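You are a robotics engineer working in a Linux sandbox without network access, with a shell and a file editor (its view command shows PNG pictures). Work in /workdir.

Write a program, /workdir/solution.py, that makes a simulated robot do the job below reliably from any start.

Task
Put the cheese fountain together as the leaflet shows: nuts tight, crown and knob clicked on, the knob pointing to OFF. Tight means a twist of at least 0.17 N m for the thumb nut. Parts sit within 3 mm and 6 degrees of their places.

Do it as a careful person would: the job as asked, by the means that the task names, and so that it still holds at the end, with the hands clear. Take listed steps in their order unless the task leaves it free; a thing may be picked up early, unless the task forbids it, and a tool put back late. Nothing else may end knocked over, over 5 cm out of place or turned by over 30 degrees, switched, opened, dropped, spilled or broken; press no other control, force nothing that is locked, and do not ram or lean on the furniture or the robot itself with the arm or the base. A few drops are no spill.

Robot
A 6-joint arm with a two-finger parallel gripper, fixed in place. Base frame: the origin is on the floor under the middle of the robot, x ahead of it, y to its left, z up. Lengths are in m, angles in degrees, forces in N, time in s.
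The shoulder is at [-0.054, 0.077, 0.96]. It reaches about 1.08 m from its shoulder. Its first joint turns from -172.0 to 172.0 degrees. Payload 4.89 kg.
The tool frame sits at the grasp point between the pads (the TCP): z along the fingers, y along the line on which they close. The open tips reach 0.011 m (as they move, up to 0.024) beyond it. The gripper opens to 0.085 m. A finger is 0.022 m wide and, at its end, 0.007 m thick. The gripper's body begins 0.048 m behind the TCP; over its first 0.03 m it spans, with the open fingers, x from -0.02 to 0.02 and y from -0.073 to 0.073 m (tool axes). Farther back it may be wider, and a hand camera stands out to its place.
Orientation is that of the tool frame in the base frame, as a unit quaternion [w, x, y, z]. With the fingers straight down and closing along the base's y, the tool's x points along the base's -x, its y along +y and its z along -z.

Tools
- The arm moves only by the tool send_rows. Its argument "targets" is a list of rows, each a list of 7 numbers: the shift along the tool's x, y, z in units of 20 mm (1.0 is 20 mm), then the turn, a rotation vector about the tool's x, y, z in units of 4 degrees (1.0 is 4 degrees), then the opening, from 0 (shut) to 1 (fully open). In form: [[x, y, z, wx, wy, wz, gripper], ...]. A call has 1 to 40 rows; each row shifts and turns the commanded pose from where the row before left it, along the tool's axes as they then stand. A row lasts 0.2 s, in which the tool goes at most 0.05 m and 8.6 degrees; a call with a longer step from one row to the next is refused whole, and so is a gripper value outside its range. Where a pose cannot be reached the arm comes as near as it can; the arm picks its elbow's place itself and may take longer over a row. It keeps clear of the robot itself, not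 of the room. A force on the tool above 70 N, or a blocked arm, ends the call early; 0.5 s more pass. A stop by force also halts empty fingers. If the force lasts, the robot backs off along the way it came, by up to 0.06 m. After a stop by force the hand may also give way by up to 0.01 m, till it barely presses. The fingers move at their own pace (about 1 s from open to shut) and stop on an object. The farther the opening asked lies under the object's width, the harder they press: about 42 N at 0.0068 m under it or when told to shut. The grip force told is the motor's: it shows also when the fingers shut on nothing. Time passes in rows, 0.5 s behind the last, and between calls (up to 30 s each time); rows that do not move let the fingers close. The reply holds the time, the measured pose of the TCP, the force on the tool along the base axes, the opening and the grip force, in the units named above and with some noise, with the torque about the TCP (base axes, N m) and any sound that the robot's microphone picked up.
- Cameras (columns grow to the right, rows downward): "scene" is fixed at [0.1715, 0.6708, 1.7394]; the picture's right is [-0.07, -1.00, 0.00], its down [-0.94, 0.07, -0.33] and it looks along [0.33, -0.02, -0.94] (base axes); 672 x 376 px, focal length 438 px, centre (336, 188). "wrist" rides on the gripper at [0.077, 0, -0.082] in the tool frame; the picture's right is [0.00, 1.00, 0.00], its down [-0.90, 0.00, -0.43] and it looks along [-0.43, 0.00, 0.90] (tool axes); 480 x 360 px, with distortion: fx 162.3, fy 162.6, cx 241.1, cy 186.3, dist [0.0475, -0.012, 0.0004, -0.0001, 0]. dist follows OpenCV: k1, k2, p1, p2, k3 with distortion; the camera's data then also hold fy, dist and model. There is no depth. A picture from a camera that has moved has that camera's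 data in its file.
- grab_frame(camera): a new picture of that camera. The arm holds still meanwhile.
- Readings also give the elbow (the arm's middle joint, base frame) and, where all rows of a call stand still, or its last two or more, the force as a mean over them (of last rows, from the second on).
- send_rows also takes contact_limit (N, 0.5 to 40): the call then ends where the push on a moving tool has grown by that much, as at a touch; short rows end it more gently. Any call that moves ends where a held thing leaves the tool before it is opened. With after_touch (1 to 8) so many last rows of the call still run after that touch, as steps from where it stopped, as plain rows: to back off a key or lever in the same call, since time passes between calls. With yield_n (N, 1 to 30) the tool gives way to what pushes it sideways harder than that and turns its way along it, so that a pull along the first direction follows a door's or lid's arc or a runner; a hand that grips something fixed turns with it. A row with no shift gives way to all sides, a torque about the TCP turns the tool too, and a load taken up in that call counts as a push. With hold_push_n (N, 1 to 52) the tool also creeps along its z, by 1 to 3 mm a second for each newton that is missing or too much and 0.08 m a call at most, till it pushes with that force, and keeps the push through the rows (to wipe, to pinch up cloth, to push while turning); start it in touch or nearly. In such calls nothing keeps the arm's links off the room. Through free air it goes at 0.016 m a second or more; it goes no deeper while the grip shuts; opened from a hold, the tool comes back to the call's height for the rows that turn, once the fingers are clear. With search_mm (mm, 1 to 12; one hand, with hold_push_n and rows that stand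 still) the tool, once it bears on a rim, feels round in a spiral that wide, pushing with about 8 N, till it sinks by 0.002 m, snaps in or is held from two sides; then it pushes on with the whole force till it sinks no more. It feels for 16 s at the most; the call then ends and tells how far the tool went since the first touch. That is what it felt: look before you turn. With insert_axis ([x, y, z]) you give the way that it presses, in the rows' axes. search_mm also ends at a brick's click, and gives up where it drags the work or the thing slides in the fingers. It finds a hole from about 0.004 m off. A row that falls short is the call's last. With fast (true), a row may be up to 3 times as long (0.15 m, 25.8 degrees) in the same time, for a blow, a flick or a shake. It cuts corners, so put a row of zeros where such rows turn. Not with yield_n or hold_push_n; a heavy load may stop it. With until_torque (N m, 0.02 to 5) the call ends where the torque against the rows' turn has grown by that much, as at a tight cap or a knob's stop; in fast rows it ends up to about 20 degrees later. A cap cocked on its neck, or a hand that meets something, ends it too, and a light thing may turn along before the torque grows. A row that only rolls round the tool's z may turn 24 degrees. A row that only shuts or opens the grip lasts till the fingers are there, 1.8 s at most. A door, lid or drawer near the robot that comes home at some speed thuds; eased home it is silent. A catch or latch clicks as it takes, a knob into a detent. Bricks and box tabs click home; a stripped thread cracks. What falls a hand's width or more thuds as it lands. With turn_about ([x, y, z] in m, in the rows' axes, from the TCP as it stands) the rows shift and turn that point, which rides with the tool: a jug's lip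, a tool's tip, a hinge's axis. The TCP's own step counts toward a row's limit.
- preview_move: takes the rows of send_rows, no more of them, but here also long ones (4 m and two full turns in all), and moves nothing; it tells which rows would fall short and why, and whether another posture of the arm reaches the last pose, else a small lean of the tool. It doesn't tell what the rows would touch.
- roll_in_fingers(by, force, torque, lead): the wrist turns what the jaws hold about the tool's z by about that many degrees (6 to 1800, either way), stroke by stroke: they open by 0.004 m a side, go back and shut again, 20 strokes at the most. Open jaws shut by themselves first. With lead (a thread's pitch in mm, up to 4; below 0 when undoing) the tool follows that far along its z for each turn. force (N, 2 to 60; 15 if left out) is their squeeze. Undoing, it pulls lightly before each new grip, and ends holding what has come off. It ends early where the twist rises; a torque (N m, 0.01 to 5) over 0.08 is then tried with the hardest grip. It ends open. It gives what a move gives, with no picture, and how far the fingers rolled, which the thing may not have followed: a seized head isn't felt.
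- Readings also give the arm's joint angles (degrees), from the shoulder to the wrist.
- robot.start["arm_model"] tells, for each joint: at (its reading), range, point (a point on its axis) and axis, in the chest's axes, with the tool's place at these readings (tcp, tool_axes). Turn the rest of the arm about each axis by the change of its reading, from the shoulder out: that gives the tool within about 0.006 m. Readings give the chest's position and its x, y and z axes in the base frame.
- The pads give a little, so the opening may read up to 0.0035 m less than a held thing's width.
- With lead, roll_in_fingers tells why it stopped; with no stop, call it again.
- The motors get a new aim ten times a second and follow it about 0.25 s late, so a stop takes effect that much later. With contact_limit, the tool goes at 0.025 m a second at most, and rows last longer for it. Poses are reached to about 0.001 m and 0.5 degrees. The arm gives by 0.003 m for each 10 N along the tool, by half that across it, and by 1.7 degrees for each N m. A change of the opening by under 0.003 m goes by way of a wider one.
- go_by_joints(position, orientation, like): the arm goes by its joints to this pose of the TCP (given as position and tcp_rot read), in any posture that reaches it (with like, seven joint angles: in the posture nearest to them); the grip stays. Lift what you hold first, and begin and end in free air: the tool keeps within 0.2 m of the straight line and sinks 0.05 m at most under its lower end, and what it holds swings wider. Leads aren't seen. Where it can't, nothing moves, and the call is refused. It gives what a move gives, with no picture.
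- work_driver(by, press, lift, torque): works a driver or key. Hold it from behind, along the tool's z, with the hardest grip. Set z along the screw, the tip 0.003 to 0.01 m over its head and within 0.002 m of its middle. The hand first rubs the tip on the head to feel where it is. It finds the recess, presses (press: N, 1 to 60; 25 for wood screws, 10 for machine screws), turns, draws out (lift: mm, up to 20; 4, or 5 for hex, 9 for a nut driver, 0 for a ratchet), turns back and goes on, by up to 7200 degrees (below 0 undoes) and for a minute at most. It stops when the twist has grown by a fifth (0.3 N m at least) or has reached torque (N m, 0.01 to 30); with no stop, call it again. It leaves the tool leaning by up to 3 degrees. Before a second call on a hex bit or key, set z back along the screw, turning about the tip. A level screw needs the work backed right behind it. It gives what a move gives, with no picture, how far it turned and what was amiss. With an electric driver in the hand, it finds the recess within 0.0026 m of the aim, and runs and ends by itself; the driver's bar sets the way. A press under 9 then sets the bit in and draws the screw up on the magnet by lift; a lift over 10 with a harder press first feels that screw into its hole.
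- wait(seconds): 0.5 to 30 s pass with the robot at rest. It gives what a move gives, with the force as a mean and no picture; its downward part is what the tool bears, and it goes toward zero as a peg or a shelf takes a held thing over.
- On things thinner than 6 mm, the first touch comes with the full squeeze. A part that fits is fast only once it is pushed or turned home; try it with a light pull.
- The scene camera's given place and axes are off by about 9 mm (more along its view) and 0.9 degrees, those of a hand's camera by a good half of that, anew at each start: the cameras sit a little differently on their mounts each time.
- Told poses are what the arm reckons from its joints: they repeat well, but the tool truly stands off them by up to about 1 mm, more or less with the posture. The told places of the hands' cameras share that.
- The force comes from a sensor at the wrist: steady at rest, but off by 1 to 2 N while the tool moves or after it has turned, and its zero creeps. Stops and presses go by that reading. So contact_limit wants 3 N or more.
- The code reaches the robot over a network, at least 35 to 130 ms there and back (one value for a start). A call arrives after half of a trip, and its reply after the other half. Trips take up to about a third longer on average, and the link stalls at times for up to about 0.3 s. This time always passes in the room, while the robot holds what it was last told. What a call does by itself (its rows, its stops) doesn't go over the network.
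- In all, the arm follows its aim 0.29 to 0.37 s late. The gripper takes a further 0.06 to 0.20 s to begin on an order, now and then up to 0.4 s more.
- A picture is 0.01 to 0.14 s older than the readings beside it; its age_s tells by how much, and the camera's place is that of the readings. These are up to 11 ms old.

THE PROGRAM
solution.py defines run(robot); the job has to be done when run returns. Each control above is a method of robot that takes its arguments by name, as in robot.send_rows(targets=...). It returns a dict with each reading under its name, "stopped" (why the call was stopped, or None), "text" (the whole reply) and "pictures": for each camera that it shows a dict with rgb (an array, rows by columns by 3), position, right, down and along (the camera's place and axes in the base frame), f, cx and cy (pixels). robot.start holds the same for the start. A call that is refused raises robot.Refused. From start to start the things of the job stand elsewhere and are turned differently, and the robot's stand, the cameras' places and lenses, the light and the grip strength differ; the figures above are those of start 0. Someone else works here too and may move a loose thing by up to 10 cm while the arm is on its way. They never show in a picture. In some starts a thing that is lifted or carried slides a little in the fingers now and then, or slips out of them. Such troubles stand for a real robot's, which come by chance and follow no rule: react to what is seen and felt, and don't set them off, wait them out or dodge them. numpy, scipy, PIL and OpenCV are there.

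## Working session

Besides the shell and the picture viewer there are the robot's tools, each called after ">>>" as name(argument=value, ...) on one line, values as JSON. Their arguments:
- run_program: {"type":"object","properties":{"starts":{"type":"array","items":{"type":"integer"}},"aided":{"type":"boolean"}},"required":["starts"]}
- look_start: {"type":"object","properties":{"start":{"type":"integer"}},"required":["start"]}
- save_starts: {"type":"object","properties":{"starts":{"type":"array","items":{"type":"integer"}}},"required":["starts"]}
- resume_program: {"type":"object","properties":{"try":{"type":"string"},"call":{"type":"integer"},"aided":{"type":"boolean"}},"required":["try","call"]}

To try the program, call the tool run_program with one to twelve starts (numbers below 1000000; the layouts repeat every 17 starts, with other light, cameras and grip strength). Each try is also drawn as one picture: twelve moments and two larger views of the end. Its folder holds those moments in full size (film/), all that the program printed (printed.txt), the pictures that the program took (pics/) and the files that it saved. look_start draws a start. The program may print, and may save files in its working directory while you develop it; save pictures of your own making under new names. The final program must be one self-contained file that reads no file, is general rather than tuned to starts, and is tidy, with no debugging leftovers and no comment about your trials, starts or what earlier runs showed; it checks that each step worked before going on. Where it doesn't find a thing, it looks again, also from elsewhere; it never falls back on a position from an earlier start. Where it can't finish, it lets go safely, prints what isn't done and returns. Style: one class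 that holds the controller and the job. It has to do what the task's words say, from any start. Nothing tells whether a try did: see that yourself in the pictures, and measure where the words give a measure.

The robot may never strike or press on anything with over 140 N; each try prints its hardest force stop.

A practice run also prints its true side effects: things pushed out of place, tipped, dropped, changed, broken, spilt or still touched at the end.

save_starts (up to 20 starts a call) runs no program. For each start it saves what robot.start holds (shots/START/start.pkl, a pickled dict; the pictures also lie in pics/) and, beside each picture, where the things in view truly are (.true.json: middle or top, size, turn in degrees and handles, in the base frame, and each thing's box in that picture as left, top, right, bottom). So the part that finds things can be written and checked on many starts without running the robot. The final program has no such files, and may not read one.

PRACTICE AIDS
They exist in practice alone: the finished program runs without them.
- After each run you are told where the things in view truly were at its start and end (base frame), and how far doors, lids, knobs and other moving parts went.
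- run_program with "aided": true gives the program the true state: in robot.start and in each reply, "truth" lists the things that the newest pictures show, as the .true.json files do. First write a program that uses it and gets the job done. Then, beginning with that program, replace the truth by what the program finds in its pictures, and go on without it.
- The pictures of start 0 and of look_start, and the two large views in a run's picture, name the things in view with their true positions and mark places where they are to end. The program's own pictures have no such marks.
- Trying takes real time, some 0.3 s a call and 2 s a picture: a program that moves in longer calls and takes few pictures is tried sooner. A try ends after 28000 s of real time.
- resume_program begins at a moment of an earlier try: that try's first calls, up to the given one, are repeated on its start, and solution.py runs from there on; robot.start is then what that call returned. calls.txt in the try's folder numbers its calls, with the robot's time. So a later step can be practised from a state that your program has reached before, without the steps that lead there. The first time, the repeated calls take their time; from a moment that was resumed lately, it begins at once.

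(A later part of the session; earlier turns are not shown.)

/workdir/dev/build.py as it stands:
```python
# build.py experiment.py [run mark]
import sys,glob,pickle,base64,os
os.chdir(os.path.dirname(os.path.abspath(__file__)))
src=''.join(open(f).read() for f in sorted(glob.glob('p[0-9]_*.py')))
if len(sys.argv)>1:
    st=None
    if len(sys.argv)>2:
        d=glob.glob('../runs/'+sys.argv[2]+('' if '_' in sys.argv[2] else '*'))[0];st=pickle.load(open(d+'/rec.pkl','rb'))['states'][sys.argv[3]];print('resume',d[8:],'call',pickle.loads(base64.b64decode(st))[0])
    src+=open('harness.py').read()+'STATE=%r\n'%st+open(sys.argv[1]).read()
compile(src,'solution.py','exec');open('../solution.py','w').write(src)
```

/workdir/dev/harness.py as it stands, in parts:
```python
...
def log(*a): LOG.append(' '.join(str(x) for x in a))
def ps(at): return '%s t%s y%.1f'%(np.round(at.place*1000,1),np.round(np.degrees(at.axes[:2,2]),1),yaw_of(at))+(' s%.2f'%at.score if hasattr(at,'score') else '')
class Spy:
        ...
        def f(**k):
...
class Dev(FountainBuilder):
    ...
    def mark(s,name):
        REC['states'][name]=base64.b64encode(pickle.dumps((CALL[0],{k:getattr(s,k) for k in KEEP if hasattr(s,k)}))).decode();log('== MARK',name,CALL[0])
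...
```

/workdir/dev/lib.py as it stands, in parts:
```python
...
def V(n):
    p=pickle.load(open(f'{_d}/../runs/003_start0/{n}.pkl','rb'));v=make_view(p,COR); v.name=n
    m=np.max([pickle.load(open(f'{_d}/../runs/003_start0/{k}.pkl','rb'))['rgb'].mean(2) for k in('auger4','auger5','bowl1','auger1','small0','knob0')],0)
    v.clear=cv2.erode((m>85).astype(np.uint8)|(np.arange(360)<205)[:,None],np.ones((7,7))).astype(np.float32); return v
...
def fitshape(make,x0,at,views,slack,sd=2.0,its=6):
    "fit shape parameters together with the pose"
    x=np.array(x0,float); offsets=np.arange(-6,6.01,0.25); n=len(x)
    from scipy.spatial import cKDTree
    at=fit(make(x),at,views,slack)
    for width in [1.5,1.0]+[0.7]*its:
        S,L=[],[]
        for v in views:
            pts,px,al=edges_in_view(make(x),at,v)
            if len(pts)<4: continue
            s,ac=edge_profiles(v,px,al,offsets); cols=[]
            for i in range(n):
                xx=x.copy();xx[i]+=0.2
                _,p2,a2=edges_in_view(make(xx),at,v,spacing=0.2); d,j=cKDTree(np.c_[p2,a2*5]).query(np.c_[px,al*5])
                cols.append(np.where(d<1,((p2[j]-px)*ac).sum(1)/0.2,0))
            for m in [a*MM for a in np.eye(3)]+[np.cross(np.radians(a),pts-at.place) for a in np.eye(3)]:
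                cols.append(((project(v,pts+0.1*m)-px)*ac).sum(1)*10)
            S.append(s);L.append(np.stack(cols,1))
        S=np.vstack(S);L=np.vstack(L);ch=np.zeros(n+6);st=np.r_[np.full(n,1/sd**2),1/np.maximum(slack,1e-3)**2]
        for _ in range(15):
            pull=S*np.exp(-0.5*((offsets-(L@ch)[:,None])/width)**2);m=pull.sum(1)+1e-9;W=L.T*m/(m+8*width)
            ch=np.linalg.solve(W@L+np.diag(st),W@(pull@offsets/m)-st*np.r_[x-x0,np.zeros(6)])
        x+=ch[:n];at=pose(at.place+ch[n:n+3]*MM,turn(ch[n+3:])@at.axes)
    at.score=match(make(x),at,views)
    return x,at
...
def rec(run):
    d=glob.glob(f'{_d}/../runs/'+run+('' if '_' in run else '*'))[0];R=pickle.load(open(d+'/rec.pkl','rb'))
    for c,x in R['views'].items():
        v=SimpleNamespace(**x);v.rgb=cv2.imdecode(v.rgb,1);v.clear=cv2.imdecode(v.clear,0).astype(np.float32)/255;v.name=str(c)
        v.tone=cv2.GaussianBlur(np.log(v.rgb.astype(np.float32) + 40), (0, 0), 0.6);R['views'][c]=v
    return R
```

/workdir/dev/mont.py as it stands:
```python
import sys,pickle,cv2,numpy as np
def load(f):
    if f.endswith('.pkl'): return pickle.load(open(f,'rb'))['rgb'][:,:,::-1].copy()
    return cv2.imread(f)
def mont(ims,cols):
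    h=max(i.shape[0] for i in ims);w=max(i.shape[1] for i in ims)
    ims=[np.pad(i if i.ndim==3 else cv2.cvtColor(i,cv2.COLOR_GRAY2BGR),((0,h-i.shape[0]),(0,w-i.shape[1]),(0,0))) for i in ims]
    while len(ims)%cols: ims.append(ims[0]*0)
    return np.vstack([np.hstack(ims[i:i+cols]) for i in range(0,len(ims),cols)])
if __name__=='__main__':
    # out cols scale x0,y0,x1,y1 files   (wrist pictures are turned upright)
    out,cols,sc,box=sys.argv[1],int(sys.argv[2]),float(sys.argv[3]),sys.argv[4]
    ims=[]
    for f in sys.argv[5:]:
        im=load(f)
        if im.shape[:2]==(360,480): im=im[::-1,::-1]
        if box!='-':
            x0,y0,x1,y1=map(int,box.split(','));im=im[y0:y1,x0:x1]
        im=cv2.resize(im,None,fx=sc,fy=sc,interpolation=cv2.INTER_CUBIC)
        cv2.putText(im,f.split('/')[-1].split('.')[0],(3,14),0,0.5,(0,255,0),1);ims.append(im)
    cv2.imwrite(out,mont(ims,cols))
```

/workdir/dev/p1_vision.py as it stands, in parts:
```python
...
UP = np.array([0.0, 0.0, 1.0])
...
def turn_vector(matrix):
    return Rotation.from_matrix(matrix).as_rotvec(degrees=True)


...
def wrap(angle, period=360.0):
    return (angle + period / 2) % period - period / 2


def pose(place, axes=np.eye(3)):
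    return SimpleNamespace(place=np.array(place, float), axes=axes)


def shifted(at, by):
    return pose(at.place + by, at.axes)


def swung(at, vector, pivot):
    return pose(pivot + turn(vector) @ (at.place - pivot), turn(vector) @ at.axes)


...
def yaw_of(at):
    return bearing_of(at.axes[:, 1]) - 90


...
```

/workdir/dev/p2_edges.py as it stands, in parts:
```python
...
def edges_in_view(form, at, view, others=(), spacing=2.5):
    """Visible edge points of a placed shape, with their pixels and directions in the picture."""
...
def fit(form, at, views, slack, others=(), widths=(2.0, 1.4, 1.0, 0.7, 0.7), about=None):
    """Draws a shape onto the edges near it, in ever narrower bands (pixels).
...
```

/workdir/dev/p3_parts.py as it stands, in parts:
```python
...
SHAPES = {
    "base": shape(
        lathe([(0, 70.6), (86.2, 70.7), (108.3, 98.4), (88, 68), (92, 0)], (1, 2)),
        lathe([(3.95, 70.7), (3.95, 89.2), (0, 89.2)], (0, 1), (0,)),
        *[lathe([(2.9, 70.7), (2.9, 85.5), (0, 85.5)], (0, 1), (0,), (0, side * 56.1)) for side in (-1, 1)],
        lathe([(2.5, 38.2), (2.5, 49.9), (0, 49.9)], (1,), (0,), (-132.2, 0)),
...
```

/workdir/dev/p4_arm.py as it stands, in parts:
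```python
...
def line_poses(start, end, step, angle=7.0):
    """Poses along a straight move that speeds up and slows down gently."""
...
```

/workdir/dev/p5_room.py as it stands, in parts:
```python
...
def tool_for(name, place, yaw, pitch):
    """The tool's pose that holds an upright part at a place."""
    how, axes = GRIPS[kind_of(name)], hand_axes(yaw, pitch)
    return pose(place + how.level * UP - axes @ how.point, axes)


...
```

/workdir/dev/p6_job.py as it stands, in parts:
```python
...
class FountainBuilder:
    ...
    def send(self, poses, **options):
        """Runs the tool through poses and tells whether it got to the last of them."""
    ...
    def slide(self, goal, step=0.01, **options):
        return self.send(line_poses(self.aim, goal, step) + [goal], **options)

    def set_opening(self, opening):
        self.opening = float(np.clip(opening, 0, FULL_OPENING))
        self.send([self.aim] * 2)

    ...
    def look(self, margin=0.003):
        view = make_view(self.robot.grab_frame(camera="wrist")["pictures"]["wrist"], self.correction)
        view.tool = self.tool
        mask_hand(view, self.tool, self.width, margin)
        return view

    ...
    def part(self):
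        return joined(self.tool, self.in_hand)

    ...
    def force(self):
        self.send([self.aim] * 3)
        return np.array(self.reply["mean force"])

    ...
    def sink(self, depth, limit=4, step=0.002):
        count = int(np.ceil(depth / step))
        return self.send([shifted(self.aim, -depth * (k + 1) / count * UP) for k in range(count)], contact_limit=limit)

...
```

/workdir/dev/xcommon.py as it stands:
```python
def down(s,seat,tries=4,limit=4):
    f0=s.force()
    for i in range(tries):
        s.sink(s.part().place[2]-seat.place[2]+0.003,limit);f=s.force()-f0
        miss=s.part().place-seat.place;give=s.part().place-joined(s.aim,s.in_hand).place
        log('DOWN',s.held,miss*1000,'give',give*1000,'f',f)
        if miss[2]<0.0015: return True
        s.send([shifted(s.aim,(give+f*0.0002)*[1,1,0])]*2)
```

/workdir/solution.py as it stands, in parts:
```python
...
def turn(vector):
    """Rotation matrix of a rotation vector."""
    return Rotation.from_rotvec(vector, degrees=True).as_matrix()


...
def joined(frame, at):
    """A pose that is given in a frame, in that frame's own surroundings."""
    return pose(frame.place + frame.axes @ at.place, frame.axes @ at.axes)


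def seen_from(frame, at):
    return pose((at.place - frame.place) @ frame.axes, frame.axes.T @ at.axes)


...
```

View /workdir/v/a.png

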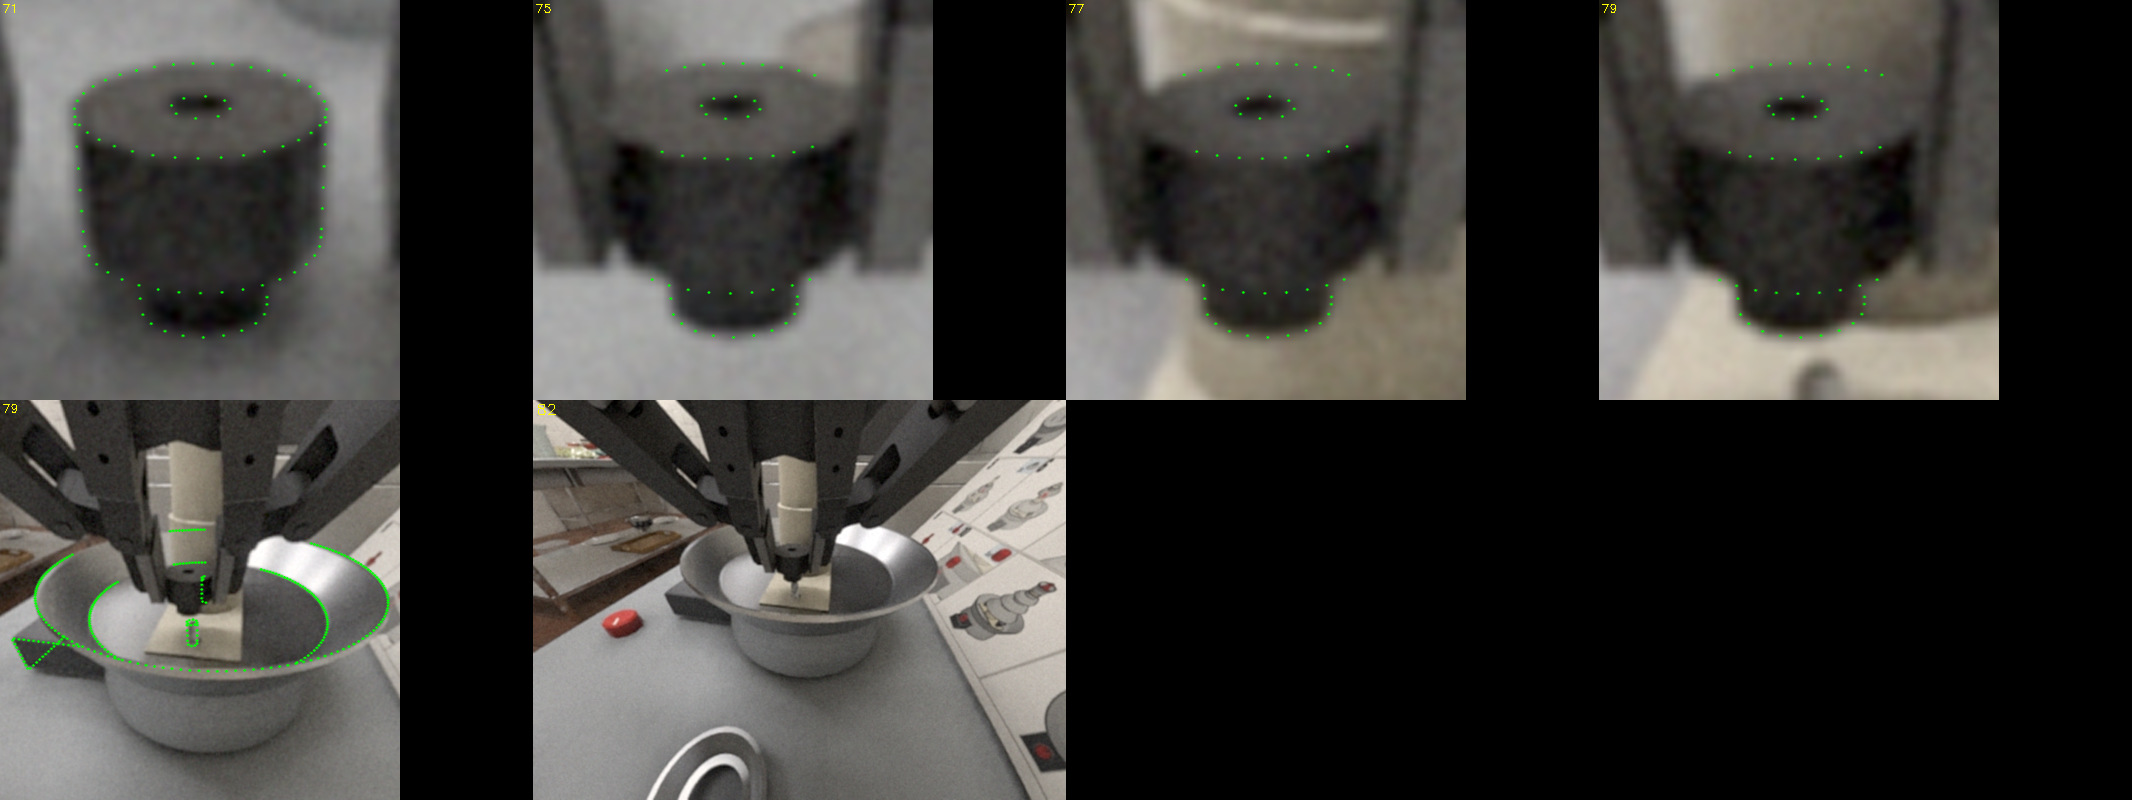

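>>> resume_program(try="011_start0", call=82, aided=true)

```text
start 0: the program ran to its end; ended at 202 s after 43 calls; force stops 0; side effects: none; picture: runs/012_start0/film.png
truly, at the start (base frame, m): fountain base middle [0.465, 0.741, 0.789], turned -45.0 degrees; auger middle [0.667, 0.576, 0.839], turned -48.0 degrees; fountain tower middle [0.698, 0.658, 0.824], turned -42.0 degrees; large fountain tier middle [0.387, 0.94, 0.758], turned -45.0 degrees; medium fountain tier middle [0.265, 0.866, 0.756], turned -44.0 degrees; small fountain tier middle [0.279, 0.708, 0.755], turned -46.0 degrees; auger bearing middle [0.584, 0.477, 0.757], turned 8.0 degrees; thumb nut middle [0.494, 0.497, 0.751], turned 20.0 degrees; thumb nut middle [0.494, 0.563, 0.751], turned 146.0 degrees; fountain crown middle [0.583, 0.628, 0.753], turned -60.0 degrees; heat knob middle [0.383, 0.575, 0.749], turned -103.0 degrees
truly, at the end (base frame, m): fountain base middle [0.464, 0.739, 0.789], turned -47.0 degrees; auger middle [0.482, 0.756, 0.9], turned -48.0 degrees; fountain tower middle [0.482, 0.756, 0.894], turned -46.0 degrees; large fountain tier middle [0.387, 0.94, 0.758], turned -45.0 degrees; medium fountain tier middle [0.265, 0.866, 0.756], turned -44.0 degrees; small fountain tier middle [0.279, 0.708, 0.755], turned -46.0 degrees; auger bearing middle [0.584, 0.477, 0.757], turned 8.0 degrees; thumb nut middle [0.494, 0.497, 0.751], turned 20.0 degrees; thumb nut middle [0.521, 0.715, 0.829], turned -39.0 degrees; fountain crown middle [0.583, 0.628, 0.753], turned -60.0 degrees; heat knob middle [0.383, 0.575, 0.749], turned -103.0 degrees; auger rest middle [0.667, 0.576, 0.754], turned -48.0 degrees; fountain leaflet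 middle [0.636, 0.965, 0.873], turned -48.0 degrees; mild dip cup middle [0.665, 0.438, 0.774], turned 105.0 degrees; hot dip cup middle [0.6, 0.38, 0.774], turned 5.0 degrees
```

```bash
cd /workdir && dev/L 012 | grep -v 'nut .0.494,0.497\|force'
```

```text
#83 145s sink 8 {'cl': 4} [529.9 711.3 857.] F [1.0,0.0,0.5] T [0.07,-0.04,-0.04] w24.8 g42 stopped in row 8: CONTACT 
SINK [0.23 -0.62 11.04] aim [0.85 0. 10.86] [1.03 0.04 0.71]
#85 148s experiment 2 [530.1 711.5 856.6] F [0.3,0.3,2.8] T [0.09,-0.05,-0.04] w24.8 g42 
PRESS [0.54 -0.23 9.04] aim [0.85 0. 8.86] [1.52 0.78 0.92]
 TRUE thumb nut [0.521,0.718,0.834] yaw -121.0 tilt 1 [0.823,0.845]
== MARK on 87
#88 151s experiment 6 [524.5 707.5 855.] F [3.9,4.3,1.4] T [0.01,-0.27,-0.08] w24.8 g42 
TURN [0.53 0.05 8.87] aim [0.93 -0.23 8.56] [3.37 4.45 0.8]
#90 154s experiment 6 [517.8 707. 854.7] F [0.3,5.9,1.4] T [-0.05,-0.4,-0.14] w24.8 g42 
TURN [0.83 -0.1 8.61] aim [0.86 -0.46 8.26] [0.55 4.37 2.87]
 TRUE thumb nut [0.521,0.718,0.833] yaw 167.0 tilt 0 [0.822,0.845]
#93 157s set_opening 2 [517.8 707.2 854.4] F [-2.85,0.57,2.95] T [-0.3,-0.3,-0.15] w31.4 g0 
#94 160s experiment 10 [528.3 710.3 854.7] F [0.1,-0.3,-0.6] T [0.06,0.05,-0.01] w31.4 g0 
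 TRUE thumb nut [0.522,0.718,0.83] yaw 167.0 tilt 0 [0.819,0.841]
 fit experiment nut [95] [521.9 717.9 820.4] t[0. -0.] y0.0 s0.46 d [1.2 -0.1 -3.1]
#96 162s set_opening 2 [530.2 711.5 855.3] F [3.37,5.37,-0.25] T [0.08,-0.07,-0.07] w23.3 g8 
GRIP [0.82 -0.25 9.17] aim [0.85 0. 8.26] [3.55 6.18 0.06]
#98 165s experiment 6 [524.9 707.6 855.4] F [1.5,5.4,1.5] T [0.09,-0.17,-0.06] w23.3 g9 
TURN [1.1 0.18 9.3] aim [1. -0.07 7.96] [2.07 5.58 1.14]
#100 168s experiment 6 [518.2 707.3 855.] F [0.6,3.1,3.8] T [-0.06,-0.45,-0.15] w23.3 g9 
TURN [1.21 0.02 8.88] aim [1.07 -0.21 7.66] [0.36 3.19 3.71]
 TRUE thumb nut [0.522,0.718,0.83] yaw 96.0 tilt 0 [0.819,0.841]
#103 171s set_opening 2 [518.2 707.3 855.] F [-3.19,-0.08,2.56] T [-0.21,-0.38,-0.17] w31.4 g0 
#104 174s experiment 10 [528.8 711. 853.7] F [-0.2,-0.1,-0.4] T [0.04,0.0,-0.02] w31.4 g0 
 TRUE thumb nut [0.522,0.718,0.83] yaw 96.0 tilt 0 [0.819,0.841]
 fit experiment nut [105] [521.9 717.7 820.2] t[0. -0.] y-0.0 s0.47 d [1. -0.3 -3.4]
#106 176s set_opening 2 [529.8 711.6 853.8] F [3.36,3.6,-0.16] T [0.07,0.0,0.0] w24.8 g15 
GRIP [0.34 -0.32 7.64] aim [0.85 0. 7.66] [3.57 3.7 -0.2]
#108 179s experiment 6 [524.3 707.2 853.4] F [2.9,3.8,0.8] T [-0.03,-0.29,-0.08] w24.8 g16 
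TURN [0.44 -0.19 7.31] aim [0.94 -0.36 7.36] [1.91 2.81 0.82]
#110 182s experiment 6 [517.7 706.5 853.6] F [1.2,7.3,2.3] T [-0.07,-0.5,-0.24] w24.8 g16 
TURN [0.81 -0.71 7.62] aim [0.8 -0.71 7.06] [0.21 3.29 2.41]
 TRUE thumb nut [0.521,0.717,0.83] yaw 24.0 tilt 0 [0.819,0.841]
#113 186s set_opening 2 [517.7 706.5 853.6] F [-3.2,0.0,2.59] T [-0.15,-0.34,-0.14] w31.8 g0 
#114 188s experiment 10 [527.4 711.3 853.2] F [-0.3,-0.5,0.3] T [0.04,-0.06,-0.05] w31.8 g0 
 TRUE thumb nut [0.521,0.717,0.83] yaw 24.0 tilt 0 [0.819,0.841]
 fit experiment nut [115] [521. 717. 819.5] t[0. -0.] y-0.0 s0.48 d [0.6 -1. -2.6]
#116 190s set_opening 2 [527.9 711.8 853.5] F [0.99,1.85,0.07] T [0.07,0.0,-0.07] w24.4 g11 
GRIP [-1.57 -0.13 7.34] aim [0.85 0. 7.06] [1.21 3.23 0.09]
#118 193s experiment 6 [524. 706.2 853.6] F [5.4,4.6,1.6] T [-0.11,-0.27,-0.13] w23.3 g8 
TURN [0.12 -1.71 7.43] aim [0.47 -1.45 6.76] [4.9 4.9 1.56]
#120 196s experiment 6 [517. 704.9 853.2] F [3.7,3.2,4.0] T [-0.06,-0.49,-0.17] w23.3 g6 
TURN [0.12 -2.4 7.09] aim [-0.69 -2.4 6.46] [3.62 3.18 3.93]
 TRUE thumb nut [0.521,0.715,0.829] yaw -39.0 tilt 0 [0.818,0.84]
#123 199s set_opening 2 [517.1 704.9 853.2] F [-2.72,-0.04,2.91] T [-0.18,-0.27,-0.11] w31.8 g0 
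#124 202s experiment 10 [526.9 710.5 852.8] F [0.1,-0.6,0.1] T [0.06,-0.01,-0.02] w31.8 g0 
 TRUE thumb nut [0.521,0.715,0.829] yaw -39.0 tilt 0 [0.818,0.84]
 fit experiment nut [125] [519.4 719. 820.8] t[-0. 0.] y0.0 s0.04 d [0.8 0.9 -0.9]
== MARK end 125
```

```bash
cd /workdir/dev && cat xcommon.py - > x4.py <<'EOF'
def experiment(s):
    base=s.things['base'];y0=yaw_of(s.aim)
    s.sink(0.006,4,0.001);log('SINK',ps(s.part()))
    s.set_opening(0.032);at=s.part();s.held=None
    at=fit(SHAPES['nut'],pose(at.place),[s.look()],(1,1,1,0,0,0))
    for k in range(34):
        p=at.place-k*0.0003*UP*(k<22)-0.0063*UP*(k>=22)
        g=tool_for('nut',p,y0,30)
        s.send([swung(s.aim,(y0-yaw_of(s.aim)+720)%360*i/10*UP,p) for i in range(1,11)]*(k>0)+[g]*3);f0=np.array(s.reply['mean force']);e0=s.tool.place-g.place
        s.aim=shifted(s.aim,0.5*e0)
        s.set_opening(0.020);f1=np.array(s.reply['mean force'])
        ok=s.send([shifted(swung(g,-4.5*i*UP,p),-0.00002*i*UP) for i in range(1,17)],until_torque=0.12);f2=s.force()
        t2=np.mean([s.robot.r.wait(seconds=0.5)['wrist_torque'] for i in range(4)],0);CALL[0]+=4
        s.set_opening(0.032);f3=np.array(s.reply['mean force']);e3=s.tool.place-s.aim.place
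        t3=np.mean([s.robot.r.wait(seconds=0.5)['wrist_torque'] for i in range(4)],0);CALL[0]+=4
        s.look();T={t['name']:t for t in s.robot.truth if t['centre'][2]>0.78}
        tq=t2-t3+np.cross(s.tool.place-p,f2-f3)
        log('S',k,ok,'%.0f'%wrap(y0-yaw_of(s.tool)),np.round(e0*1000,1),np.round(f1-f0,1),np.round(e3*1000,1),np.round(f2-f3,1),'tq %.2f'%tq[2],T['thumb nut']['yaw'],T['thumb nut']['foot_top_z'][0],T['fountain base']['centre'][:2],T['fountain base']['yaw'])
        s.extra=dict(p=p,y0=y0);s.mark('k%d'%k)
        if not ok and tq[2]>0.1: break
EOF
python3 build.py x4.py 012 on
```

```text
resume 012_start0 call 87
```

>>> resume_program(try="012_start0", call=87, aided=true)

```text
start 0: the program ran to its end; ended at 820 s after 479 calls; force stops 0; side effects: none; picture: runs/013_start0/film.png
truly, at the start (base frame, m): fountain base middle [0.465, 0.741, 0.789], turned -45.0 degrees; auger middle [0.667, 0.576, 0.839], turned -48.0 degrees; fountain tower middle [0.698, 0.658, 0.824], turned -42.0 degrees; large fountain tier middle [0.387, 0.94, 0.758], turned -45.0 degrees; medium fountain tier middle [0.265, 0.866, 0.756], turned -44.0 degrees; small fountain tier middle [0.279, 0.708, 0.755], turned -46.0 degrees; auger bearing middle [0.584, 0.477, 0.757], turned 8.0 degrees; thumb nut middle [0.494, 0.497, 0.751], turned 20.0 degrees; thumb nut middle [0.494, 0.563, 0.751], turned 146.0 degrees; fountain crown middle [0.583, 0.628, 0.753], turned -60.0 degrees; heat knob middle [0.383, 0.575, 0.749], turned -103.0 degrees
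truly, at the end (base frame, m): fountain base middle [0.465, 0.739, 0.789], turned -47.0 degrees; auger middle [0.482, 0.756, 0.9], turned -48.0 degrees; fountain tower middle [0.482, 0.756, 0.894], turned -46.0 degrees; large fountain tier middle [0.387, 0.94, 0.758], turned -45.0 degrees; medium fountain tier middle [0.265, 0.866, 0.756], turned -44.0 degrees; small fountain tier middle [0.279, 0.708, 0.755], turned -46.0 degrees; auger bearing middle [0.584, 0.477, 0.757], turned 8.0 degrees; thumb nut middle [0.494, 0.497, 0.751], turned 20.0 degrees; thumb nut middle [0.521, 0.715, 0.824], turned -147.0 degrees; fountain crown middle [0.583, 0.628, 0.753], turned -60.0 degrees; heat knob middle [0.383, 0.575, 0.749], turned -103.0 degrees; auger rest middle [0.667, 0.576, 0.754], turned -48.0 degrees; fountain leaflet middle [0.636, 0.965, 0.873], turned -48.0 degrees; mild dip cup middle [0.665, 0.438, 0.774], turned 105.0 degrees; hot dip cup middle [0.6, 0.38, 0.774], turned 5.0 degrees
```

```bash
cd /workdir && dev/L 013 | grep -v '^#\|MARK'; dev/L 013 | tail -8
```

```text
SINK [520.7 718. 822.8] t[-0.2 -0.3] y-267.1
 fit experiment nut [90] [518.8 716.5 824.8] t[-0. -0.] y0.0 s0.06 d [-1. -0.7 1.]
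S 0 True 72 [-0.2 -0.7 0.2] [2.6 3.9 1.] [2. 0.2 1.1] [5.4 3.8 0.1] tq 0.04 172.0 0.819 [0.465,0.739] -47.0
S 1 True 72 [-0.5 -0.8 1.2] [2.7 2.8 0.1] [2.1 0.2 1.4] [3.3 4.6 -0.8] tq 0.01 96.0 0.819 [0.465,0.739] -47.0
S 2 True 72 [0. -0.8 1.6] [0.8 0.3 0.2] [1.6 -0.1 1.2] [2.3 0.8 2.] tq 0.09 24.0 0.818 [0.465,0.739] -47.0
S 3 True 72 [1.5 -0.8 1.3] [-0.7 -2.2 0.3] [1.5 -0.2 1.2] [2.5 0.6 1.9] tq 0.01 -41.0 0.818 [0.465,0.739] -47.0
S 4 True 72 [1.1 0.2 1.8] [-1.9 -2.5 0.2] [1.9 -0. 1.1] [-0.2 0.4 2.] tq 0.01 -113.0 0.818 [0.465,0.739] -47.0
S 5 True 72 [1.5 -0.1 1.5] [-2.1 -3. 0.4] [1.9 -0.1 1.8] [-1.8 -3.6 1.3] tq -0.02 176.0 0.818 [0.465,0.739] -47.0
S 6 True 72 [1.7 -0. 1.3] [-2. -2.2 0.5] [1.8 -0.2 0.7] [-1.1 -3. 0.1] tq 0.05 102.0 0.818 [0.465,0.739] -47.0
S 7 True 72 [1.5 0.3 1.6] [-0.6 -2. 0.2] [1.9 -0.4 2.2] [-1.7 -3.3 2.4] tq 0.04 30.0 0.817 [0.465,0.739] -47.0
S 8 True 72 [1.6 0.1 1.7] [-0.6 -2. 0.3] [2. -0.4 1.6] [-1.7 -3. 2.1] tq -0.03 -41.0 0.817 [0.465,0.739] -47.0
S 9 True 72 [1.4 -0.2 1.5] [-0.7 -2.3 0.2] [1.9 -0.3 1.6] [-2.2 -3.5 1.9] tq 0.01 -113.0 0.817 [0.465,0.739] -47.0
S 10 True 72 [2. 0.1 1.2] [-1.2 -2.3 -0.] [1.7 0.2 1.] [0.2 -0.1 1.7] tq -0.01 176.0 0.817 [0.465,0.739] -47.0
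S 11 True 72 [1.7 -0.1 1.9] [-0.5 -1.5 0.6] [2. -0.5 0.7] [0.5 0.3 2.4] tq 0.09 102.0 0.817 [0.465,0.739] -47.0
S 12 True 72 [1.4 -0.5 1.2] [-0.1 -0.8 0.2] [2.1 -0.2 1.5] [-1.2 -3.4 1.9] tq 0.02 30.0 0.816 [0.465,0.739] -47.0
S 13 True 72 [1.5 -0. 1.5] [-0.7 -1.5 -0.1] [1.8 -0.4 1.7] [-2.6 -3.1 2.3] tq -0.03 -40.0 0.816 [0.465,0.739] -47.0
S 14 True 72 [1.6 -0.1 1.5] [-0.8 -2.1 0.3] [1.7 -0.1 0.8] [0.4 -0. 1.9] tq 0.06 -112.0 0.816 [0.465,0.739] -47.0
S 15 True 72 [1.1 -0.1 1.3] [-1.5 -1.7 0.3] [2. -0.2 0.6] [-0.8 0.6 1.5] tq -0.01 177.0 0.816 [0.465,0.739] -47.0
S 16 True 72 [2.2 -0.2 1.5] [-1. -2.2 0.1] [1.9 0.4 1.7] [0.5 -1.8 0.6] tq 0.01 104.0 0.816 [0.465,0.739] -47.0
S 17 True 72 [1.3 0.3 1.3] [-0.4 -1.9 0.4] [2. -0. 0.8] [0.3 0.2 2.2] tq 0.00 32.0 0.815 [0.465,0.739] -47.0
S 18 True 72 [1.3 -0.5 1.7] [-0.4 -0.1 0.1] [1.9 -0.2 1.] [-0.6 0.2 1.9] tq 0.01 -40.0 0.815 [0.465,0.739] -47.0
S 19 True 72 [1.1 -0. 2.] [-2.3 -2.5 0.2] [2. -0.4 1.1] [-1.1 0.6 1.9] tq 0.02 -112.0 0.815 [0.465,0.739] -47.0
S 20 True 72 [2.4 -0.1 1.5] [-0.9 -2.4 0.3] [2. -0.1 0.7] [-0.4 -2.4 1.4] tq -0.00 -179.0 0.815 [0.465,0.739] -47.0
S 21 True 72 [1.5 0.3 0.7] [0. -0.3 0.2] [2. -0. 0.9] [1.8 -0.1 -0.2] tq 0.04 108.0 0.815 [0.465,0.739] -47.0
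S 22 True 72 [1.8 -0.3 1.7] [-0.2 -2.1 0.4] [1.9 0.5 1.8] [-0.7 -2.4 -0.1] tq -0.04 36.0 0.814 [0.465,0.739] -47.0
S 23 True 72 [1.6 0.2 1.9] [-2.8 -2.6 0.6] [1.7 -0.1 0.9] [2.1 0.5 2.1] tq 0.01 -38.0 0.814 [0.465,0.739] -47.0
S 24 True 72 [1.6 -0.1 1.4] [-1.7 -2.9 0.1] [1.8 -0. 1.4] [3.2 0.4 1.9] tq 0.07 -111.0 0.814 [0.465,0.739] -47.0
S 25 True 72 [1.4 -0.1 1.5] [-2.2 -3.1 0.2] [1.2 0.5 1.7] [2.1 0.3 -0.3] tq -0.05 -176.0 0.814 [0.465,0.739] -47.0
S 26 True 72 [1.5 0.2 2.1] [-1. -2. -0.1] [2.1 -0.3 1.1] [1.2 -0.2 1.3] tq 0.06 112.0 0.814 [0.465,0.739] -47.0
S 27 True 72 [1.5 -0.2 1.4] [-0.8 -2.4 0.2] [1.4 0.3 1.6] [2.3 0.2 0.] tq 0.00 40.0 0.813 [0.465,0.739] -47.0
S 28 True 72 [1.2 -0. 1.8] [-2.2 -2.4 0.4] [1.7 -0.1 1.2] [2.1 0.8 1.6] tq 0.06 -34.0 0.813 [0.465,0.739] -47.0
S 29 True 72 [1.4 0.7 1.4] [-2.4 -2.7 0.3] [1.8 -0.1 1.2] [2.2 0.8 0.5] tq 0.02 -106.0 0.813 [0.465,0.739] -47.0
S 30 False 41 [1.5 0.2 1.8] [-1.9 -1.2 -0.1] [0.1 0. 0.] [0.7 -0.5 0.2] tq -0.01 -143.0 0.813 [0.465,0.739] -47.0
S 31 False 0 [-0.1 0.7 -0.5] [-0.2 -0.2 0.4] [0.1 0. 0.1] [0.3 -0. 0.2] tq 0.06 -146.0 0.813 [0.465,0.739] -47.0
S 32 False 0 [-0.3 0.2 0.6] [0. 0.2 0.] [0.1 0.1 0.1] [-0.3 -0.2 0.3] tq -0.04 -146.0 0.813 [0.465,0.739] -47.0
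S 33 False 0 [-0.3 0.3 0.5] [-0.4 0. 1.3] [-0.1 0.1 0.] [0.7 -0.3 0.6] tq 0.01 -147.0 0.813 [0.465,0.739] -47.0
#553 806s experiment 13 [526.3 711.4 849.4] F [0.36,0.45,-0.25] T [-0.02,0.01,0.03] w31.4 g0 
#554 808s set_opening 2 [526.3 711.4 849.5] F [-0.02,0.47,1.07] T [0.03,0.0,0.08] w23.3 g16 
#555 809s experiment 16 {'until_torque': 0.12} [526.5 711.2 849.4] F [-1.0,-1.8,1.7] T [0.08,0.05,-0.14] w23.3 g16 stopped in row 2: the torque grew by the amount asked 
#556 810s force 3 [526.5 711.3 849.4] F [0.55,-0.37,0.45] T [0.11,-0.08,-0.03] w23.3 g16 
#561 815s set_opening 2 [526.4 711.3 849.4] F [-0.18,-0.06,-0.17] T [0.03,-0.01,-0.02] w31.4 g0 
S 33 False 0 [-0.3 0.3 0.5] [-0.4 0. 1.3] [-0.1 0.1 0.] [0.7 -0.3 0.6] tq 0.01 -147.0 0.813 [0.465,0.739] -47.0
== MARK k33 566
== MARK end 566
```

```bash
cd /workdir/dev && cat xcommon.py - > x5.py <<'EOF'
def experiment(s):
    p=s.extra['p'];y0=s.extra['y0']
    def wrench(n=6):
        o=[s.robot.r.wait(seconds=0.5) for i in range(n)];CALL[0]+=n
        return np.mean([x['mean force'] for x in o],0),np.mean([x['wrist_torque'] for x in o],0)
    f0,t0=wrench(10);s.set_opening(0);g=s.aim
    for k in range(0,34,2):
        s.send([swung(g,-k*UP,p)]*2);f,t=wrench()
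        s.look();T={t['name']:t for t in s.robot.truth if t['centre'][2]>0.78}
        tq=t-t0+np.cross(s.tool.place-p,f-f0)
        log('S',k,'%.1f'%wrap(yaw_of(g)-yaw_of(s.tool)),np.round(f-f0,1),'tq %.2f'%tq[2],T['thumb nut']['yaw'],T['fountain base']['centre'][:2],T['fountain base']['yaw'],s.width,s.reply['text'].split('\n')[-1][:30])
    s.set_opening(0.032);f,t=wrench();log(f-f0,t-t0)
    s.slide(shifted(swung(s.aim,32*UP,p),0.03*UP));s.aim=s.tool;g=s.aim
    for mode in ('plain','torque','grip','limit'):
        s.aim=s.tool;s.send([g]*2)
        for k in range(4):
            if mode=='grip': s.set_opening(0.02)
            s.send([swung(g,-4.5*i*UP,p) for i in range(1,17)],**({'until_torque':0.12} if mode=='torque' else {'contact_limit':20} if mode=='limit' else {}));e=s.tool.place-s.aim.place;st=s.reply['stopped']
            if mode=='grip': s.set_opening(0.032)
            s.send([swung(g,(7.2*i-72)*UP,p) for i in range(1,11)] if not st else line_poses(s.aim,g,0.01))
            log(mode,np.round(e*1000,1),np.round((s.tool.place-s.aim.place)*1000,1),np.round(turn_vector(s.tool.axes@s.aim.axes.T),1),st)
EOF
python3 build.py x5.py 013 end
```

```text
resume 013_start0 call 566
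```

>>> resume_program(try="013_start0", call=566, aided=true)

```text
start 0: the program ran to its end; ended at 1089 s after 199 calls; force stops 0; side effects: none; picture: runs/014_start0/film.png
truly, at the start (base frame, m): fountain base middle [0.465, 0.741, 0.789], turned -45.0 degrees; auger middle [0.667, 0.576, 0.839], turned -48.0 degrees; fountain tower middle [0.698, 0.658, 0.824], turned -42.0 degrees; large fountain tier middle [0.387, 0.94, 0.758], turned -45.0 degrees; medium fountain tier middle [0.265, 0.866, 0.756], turned -44.0 degrees; small fountain tier middle [0.279, 0.708, 0.755], turned -46.0 degrees; auger bearing middle [0.584, 0.477, 0.757], turned 8.0 degrees; thumb nut middle [0.494, 0.497, 0.751], turned 20.0 degrees; thumb nut middle [0.494, 0.563, 0.751], turned 146.0 degrees; fountain crown middle [0.583, 0.628, 0.753], turned -60.0 degrees; heat knob middle [0.383, 0.575, 0.749], turned -103.0 degrees
truly, at the end (base frame, m): fountain base middle [0.465, 0.739, 0.789], turned -47.0 degrees; auger middle [0.482, 0.756, 0.9], turned -48.0 degrees; fountain tower middle [0.482, 0.756, 0.894], turned -46.0 degrees; large fountain tier middle [0.387, 0.94, 0.758], turned -45.0 degrees; medium fountain tier middle [0.265, 0.866, 0.756], turned -44.0 degrees; small fountain tier middle [0.279, 0.708, 0.755], turned -46.0 degrees; auger bearing middle [0.584, 0.477, 0.757], turned 8.0 degrees; thumb nut middle [0.494, 0.497, 0.751], turned 20.0 degrees; thumb nut middle [0.521, 0.715, 0.824], turned -176.0 degrees; fountain crown middle [0.583, 0.628, 0.753], turned -60.0 degrees; heat knob middle [0.383, 0.575, 0.749], turned -103.0 degrees; auger rest middle [0.667, 0.576, 0.754], turned -48.0 degrees; fountain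 leaflet middle [0.636, 0.965, 0.873], turned -48.0 degrees; mild dip cup middle [0.665, 0.438, 0.774], turned 105.0 degrees; hot dip cup middle [0.6, 0.38, 0.774], turned 5.0 degrees
```

```bash
cd /workdir; dev/L 014 | grep -v '^#\|MARK'; dev/L 014 | grep -i 'sound\|crack'
```

```text
S 0 -0.1 [0.5 -0.2 0.6] tq 0.03 -147.0 [0.465,0.739] -47.0 0.0233 chest axes: [[1.0,0.0,0.0],
S 2 1.4 [0.5 -0.1 0.1] tq 0.07 -149.0 [0.465,0.739] -47.0 0.0233 chest axes: [[1.0,0.0,0.0],
S 4 3.3 [0. -0.2 0.2] tq 0.08 -151.0 [0.465,0.739] -47.0 0.0233 chest axes: [[1.0,0.0,0.0],
S 6 5.3 [0.1 -0.1 0.5] tq 0.07 -153.0 [0.465,0.739] -47.0 0.0233 chest axes: [[1.0,0.0,0.0],
S 8 7.2 [-0. -0.4 0.4] tq 0.10 -154.0 [0.465,0.739] -47.0 0.0233 chest axes: [[1.0,0.0,0.0],
S 10 9.4 [-0.2 -0. 0.6] tq 0.09 -157.0 [0.465,0.739] -47.0 0.0233 chest axes: [[1.0,0.0,0.0],
S 12 11.2 [-0.3 -0.1 0.6] tq 0.10 -158.0 [0.465,0.739] -47.0 0.0233 chest axes: [[1.0,0.0,0.0],
S 14 13.2 [-0.4 -0.2 0.4] tq 0.15 -160.0 [0.465,0.739] -47.0 0.0233 chest axes: [[1.0,0.0,0.0],
S 16 15.1 [-0.7 -0.2 0.7] tq 0.17 -162.0 [0.465,0.739] -47.0 0.0233 chest axes: [[1.0,0.0,0.0],
S 18 16.8 [-0.4 -0.3 1.] tq 0.20 -163.0 [0.465,0.739] -47.0 0.0233 chest axes: [[1.0,0.0,0.0],
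S 20 19.1 [-0.4 0.1 0.9] tq 0.16 -165.0 [0.465,0.739] -47.0 0.0233 chest axes: [[1.0,0.0,0.0],
S 22 21.0 [-0.4 -0.1 1.1] tq 0.18 -167.0 [0.465,0.739] -47.0 0.0233 chest axes: [[1.0,0.0,0.0],
S 24 22.8 [-0.7 -0.2 1.3] tq 0.12 -169.0 [0.465,0.739] -47.0 0.0233 chest axes: [[1.0,0.0,0.0],
S 26 25.1 [-0.8 -0.3 1.3] tq 0.19 -171.0 [0.465,0.739] -47.0 0.0237 chest axes: [[1.0,0.0,0.0],
S 28 26.8 [-0.7 0. 1.2] tq 0.20 -172.0 [0.465,0.739] -47.0 0.0237 chest axes: [[1.0,0.0,0.0],
S 30 28.9 [-1.5 0.1 1.2] tq 0.28 -174.0 [0.465,0.739] -47.0 0.0237 chest axes: [[1.0,0.0,0.0],
S 32 30.6 [-1.1 0.3 1.4] tq 0.23 -176.0 [0.465,0.739] -47.0 0.0237 chest axes: [[1.0,0.0,0.0],
[-1.09 0.16 1.46] [-0.12 -0.16 -0.04]
plain [0.1 0.5 0.4] [0.6 0.5 -0.2] [0.2 0.3 0.3] None
plain [1.5 0.9 -0.5] [0.8 0.5 -0.6] [-0.1 0.4 0.3] None
plain [1.6 1.4 -0.8] [1.7 0.8 -1.9] [-0. 0.6 0.6] None
plain [2.6 2.1 -1.2] [1.9 1.3 -1.8] [0.1 0.3 0.1] None
torque [1.7 0.5 0.3] [1.4 0.9 -0.1] [-0.2 -0.2 0.1] None
torque [2.5 1. 0.] [2. 0.8 -0.6] [-0.4 -0. 0.2] None
torque [2.7 1.6 -0.6] [2.5 1.7 -1.3] [-0.3 -0. 0.2] None
torque [3.7 1.8 -1.] [3.4 1.8 -1.1] [-0.4 -0.1 0.6] None
grip [1.2 0.7 0.1] [0.7 1.1 0.4] [-0.1 -0.2 -0.2] None
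grip [1.4 0.9 -0.4] [1.6 1.2 -0.3] [0.2 -0. -0.6] None
grip [2.1 1.3 -0.6] [1.9 1.7 -0.6] [0.2 0.2 -0.4] None
grip [3.4 1.7 -1.9] [2.9 2.1 -1.6] [0.1 -0.1 -0.3] None
limit [0.9 0. -0.1] [0.6 -0.4 0.1] [0. -0.1 -0.1] None
limit [1.5 0.4 -0.9] [1.5 0.7 -0.3] [-0. 0.1 0.1] None
limit [2.5 0.8 -0.7] [2.1 1. -1.1] [-0.1 -0.2 -0.] None
limit [3.2 1.4 -1.1] [2.7 1.8 -2.] [0. 0. 0.] None
```

```bash
cd /workdir && stat -c '%y %n' runs/01*/solution.py runs/01*/log.txt dev/x?.py | sort | cut -c12-19,36-; cd dev; cat > m13.py <<'EOF'
from lib import *
p=np.zeros(3);g=tool_for('nut',p,143,30)
P=[g]+[swung(g,-4.5*i*UP,p) for i in range(1,17)]+[swung(g,(7.2*i-72)*UP,p) for i in range(1,11)]
for d in (2,3):
    c=g
    for i,(a,b) in enumerate(zip(P,P[1:])):
        st=seen_from(a,b);c=joined(c,pose(np.round(st.place/.02,d)*.02,turn(np.round(turn_vector(st.axes)/4,d)*4)))
        if i in(15,25): print(d,(c.place-b.place)*1000,turn_vector(c.axes@b.axes.T))
EOF
python3 m13.py
```

```text
22:12:02 dev/x1.py
22:17:03 dev/x2.py
22:22:15 dev/x3.py
22:22:46 runs/010_start0/solution.py
22:25:24 runs/010_start0/log.txt
22:26:39 runs/011_start0/solution.py
22:30:56 runs/011_start0/log.txt
22:31:59 runs/012_start0/solution.py
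22:34:34 runs/012_start0/log.txt
22:36:40 dev/x4.py
22:36:58 runs/013_start0/solution.py
23:02:48 runs/013_start0/log.txt
23:04:04 dev/x5.py
23:04:26 runs/014_start0/solution.py
23:36:34 runs/014_start0/log.txt
2 [-0.71 -0.74  0.  ] [-0.    0.    0.32]
2 [-0.39 -1.31  0.  ] [ 0.01 -0.02  0.36]
3 [-0.   -0.03 -0.12] [ 0.   -0.01  0.01]
3 [-0.01 -0.05 -0.16] [ 0.   -0.01  0.02]
```

```bash
cd /workdir/dev; sed -i "s/^p=np.zeros(3).*/import base64;S=pickle.loads(base64.b64decode(rec('014')['states']['end']))[1];p=S['extra']['p'];g=S['aim']/" m13.py; python3 m13.py; ./L 013 | sed -n 20,26p
```

```text
2 [-0.89 -0.21 -0.04] [0.24 0.06 0.32]
2 [-0.79  0.23  1.02] [0.36 0.1  0.36]
3 [-0.05  0.15 -0.04] [ 0.    0.02 -0.02]
3 [-0.03  0.21 -0.09] [ 0.02  0.02 -0.04]
#120 195s set_opening 2 [527. 710.8 856.4] F [0.61,0.32,0.14] T [-0.01,-0.02,0.0] w24.8 g24 
#121 200s experiment 16 {'until_torque': 0.12} [518. 707.6 856.] F [-0.4,1.2,5.0] T [-0.24,-0.51,-0.14] w24.8 g24 
#122 201s force 3 [518. 707.6 856.] F [-1.02,1.36,5.4] T [-0.28,-0.54,-0.16] w24.8 g24 
#127 206s set_opening 2 [517.7 707.4 855.4] F [-3.32,0.55,3.43] T [-0.28,-0.38,-0.2] w31.8 g0 
S 2 True 72 [0. -0.8 1.6] [0.8 0.3 0.2] [1.6 -0.1 1.2] [2.3 0.8 2.] tq 0.09 24.0 0.818 [0.465,0.739] -47.0
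== MARK k2 132
#133 214s experiment 13 [528.1 710.3 855.6] F [-0.41,0.3,0.51] T [-0.08,-0.03,0.04] w31.8 g0 
```

```bash
cd /workdir/dev; cat > m13.py <<'EOF'
from lib import *
import base64;S=pickle.loads(base64.b64decode(rec('014')['states']['end']))[1];p=S['extra']['p'];g=S['aim']
P1=[g]+[swung(g,-4.5*i*UP,p) for i in range(1,17)]+[swung(g,(7.2*i-72)*UP,p) for i in range(1,11)]
g=tool_for('nut',p,S['extra']['y0'],30)
P2=[g]+[shifted(swung(g,-4.5*i*UP,p),-0.00002*i*UP) for i in range(1,17)];P2+=[swung(P2[-1],7.2*i*UP,p) for i in range(1,11)]
def test(name,f):
    out=[]
    for P in (P1,P2):
        c=P[0]
        for i,(a,b) in enumerate(zip(P,P[1:])):
            st=seen_from(a,b);c=f(c,st.place,turn_vector(st.axes))
            if i in(15,25): out.append((c.place-b.place)*1000)
    print(name,*out)
print('seen  (1.0,0.4,-0.1) (0.62,0.4,-0.55) (1.1,-0.1,0.55) (0.75,0,0.75)')
Q=lambda x,q:np.round(x/q)*q
for q in (1e-9,1e-4,2e-4,5e-4):
  for r in (1e-6,0.04,0.1):
    test((q,r),lambda c,t,w:joined(c,pose(Q(t,q),turn(Q(w,r)))))
test('after',lambda c,t,w:joined(c,pose(turn(w)@t,turn(w))))
test('mid',lambda c,t,w:joined(c,pose(turn(w/2)@t,turn(w))))
EOF
python3 m13.py
```

```text
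seen  (1.0,0.4,-0.1) (0.62,0.4,-0.55) (1.1,-0.1,0.55) (0.75,0,0.75)
(1e-09, 1e-06) [ 0. -0.  0.] [ 0. -0. -0.] [0. 0. 0.] [0. 0. 0.]
(1e-09, 0.04) [ 0.   -0.03  0.01] [-0.02  0.03  0.02] [ 0.   -0.03  0.  ] [-0.02  0.03  0.  ]
(1e-09, 0.1) [ 0.01 -0.03  0.07] [-0.01  0.01 -0.08] [-0.   -0.    0.01] [ 0.01 -0.02 -0.03]
(0.0001, 1e-06) [ 0.51  0.36 -0.04] [ 0.73  0.41 -0.36] [ 0.71 -0.19  0.32] [ 0.85 -0.03  0.82]
(0.0001, 0.04) [ 0.51  0.33 -0.03] [ 0.7   0.45 -0.34] [ 0.71 -0.22  0.32] [0.83 0.   0.82]
(0.0001, 0.1) [0.51 0.33 0.02] [ 0.71  0.43 -0.45] [ 0.7  -0.19  0.33] [ 0.86 -0.05  0.79]
(0.0002, 1e-06) [-0.89 -0.18 -0.05] [-0.77  0.21  1.  ] [-0.69 -0.74  0.32] [-0.33 -1.36  0.32]
(0.0002, 0.04) [-0.89 -0.21 -0.04] [-0.79  0.23  1.02] [-0.68 -0.77  0.32] [-0.34 -1.33  0.32]
(0.0002, 0.1) [-0.89 -0.21  0.03] [-0.76  0.22  0.92] [-0.69 -0.74  0.33] [-0.32 -1.38  0.29]
(0.0005, 1e-06) [ 3.3   1.44 -0.03] [ 2.05 -0.24  0.01] [3.49 0.9  0.32] [ 2.05 -0.22  0.32]
(0.0005, 0.04) [ 3.31  1.42 -0.02] [ 2.03 -0.2   0.02] [3.5  0.88 0.32] [ 2.04 -0.19  0.32]
(0.0005, 0.1) [3.31 1.41 0.02] [ 2.05 -0.22 -0.08] [3.49 0.9  0.33] [ 2.06 -0.24  0.3 ]
after [-0.29  0.82  0.  ] [-0.89  2.08  0.  ] [-0.25  0.83  0.  ] [-0.79  2.11  0.  ]
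mid [-0.15  0.41  0.  ] [-0.43  1.05  0.  ] [-0.13  0.41  0.  ] [-0.38  1.06  0.  ]
```

```bash
cd /workdir/dev; python3 - <<'EOF'
s=open('lib.py').read()
s=s.replace("edges_in_view(make(x),at,v)","edges_in_view(make(x),at,v,getattr(v,'others',()))")
open('lib.py','w').write(s)
EOF
cat > m14.py <<'EOF'
from lib import *
A=rec('008')['views'];B=rec('011')['views'];C=rec('012')['views'];D=rec('010')['views']
tw=[(SHAPES['tower'],pose([.4817,.758,.810],turn(46*UP)))]
late=[B[69],B[77],B[79],C[92]]
for v in late: v.others=tw
vs=[A[i] for i in (4,6,10,12,14,18,36,40)]+late
ims=[]
for v,box in ((B[77],(90,100,400,250)),(C[92],(60,100,370,250)),(V('panel1'),(85,120,395,270)),(V('knob1'),(0,20,310,170))):
    im=(255*(v.rgb[::-1,::-1,::-1]/255)**0.7).astype(np.uint8)[box[1]:box[3],box[0]:box[2]];ims.append(cv2.resize(im,None,fx=3,fy=3,interpolation=cv2.INTER_CUBIC))
cv2.imwrite('../v/a.png',mont(ims,2))
EOF
python3 m14.py
```

```text
(no output)
```

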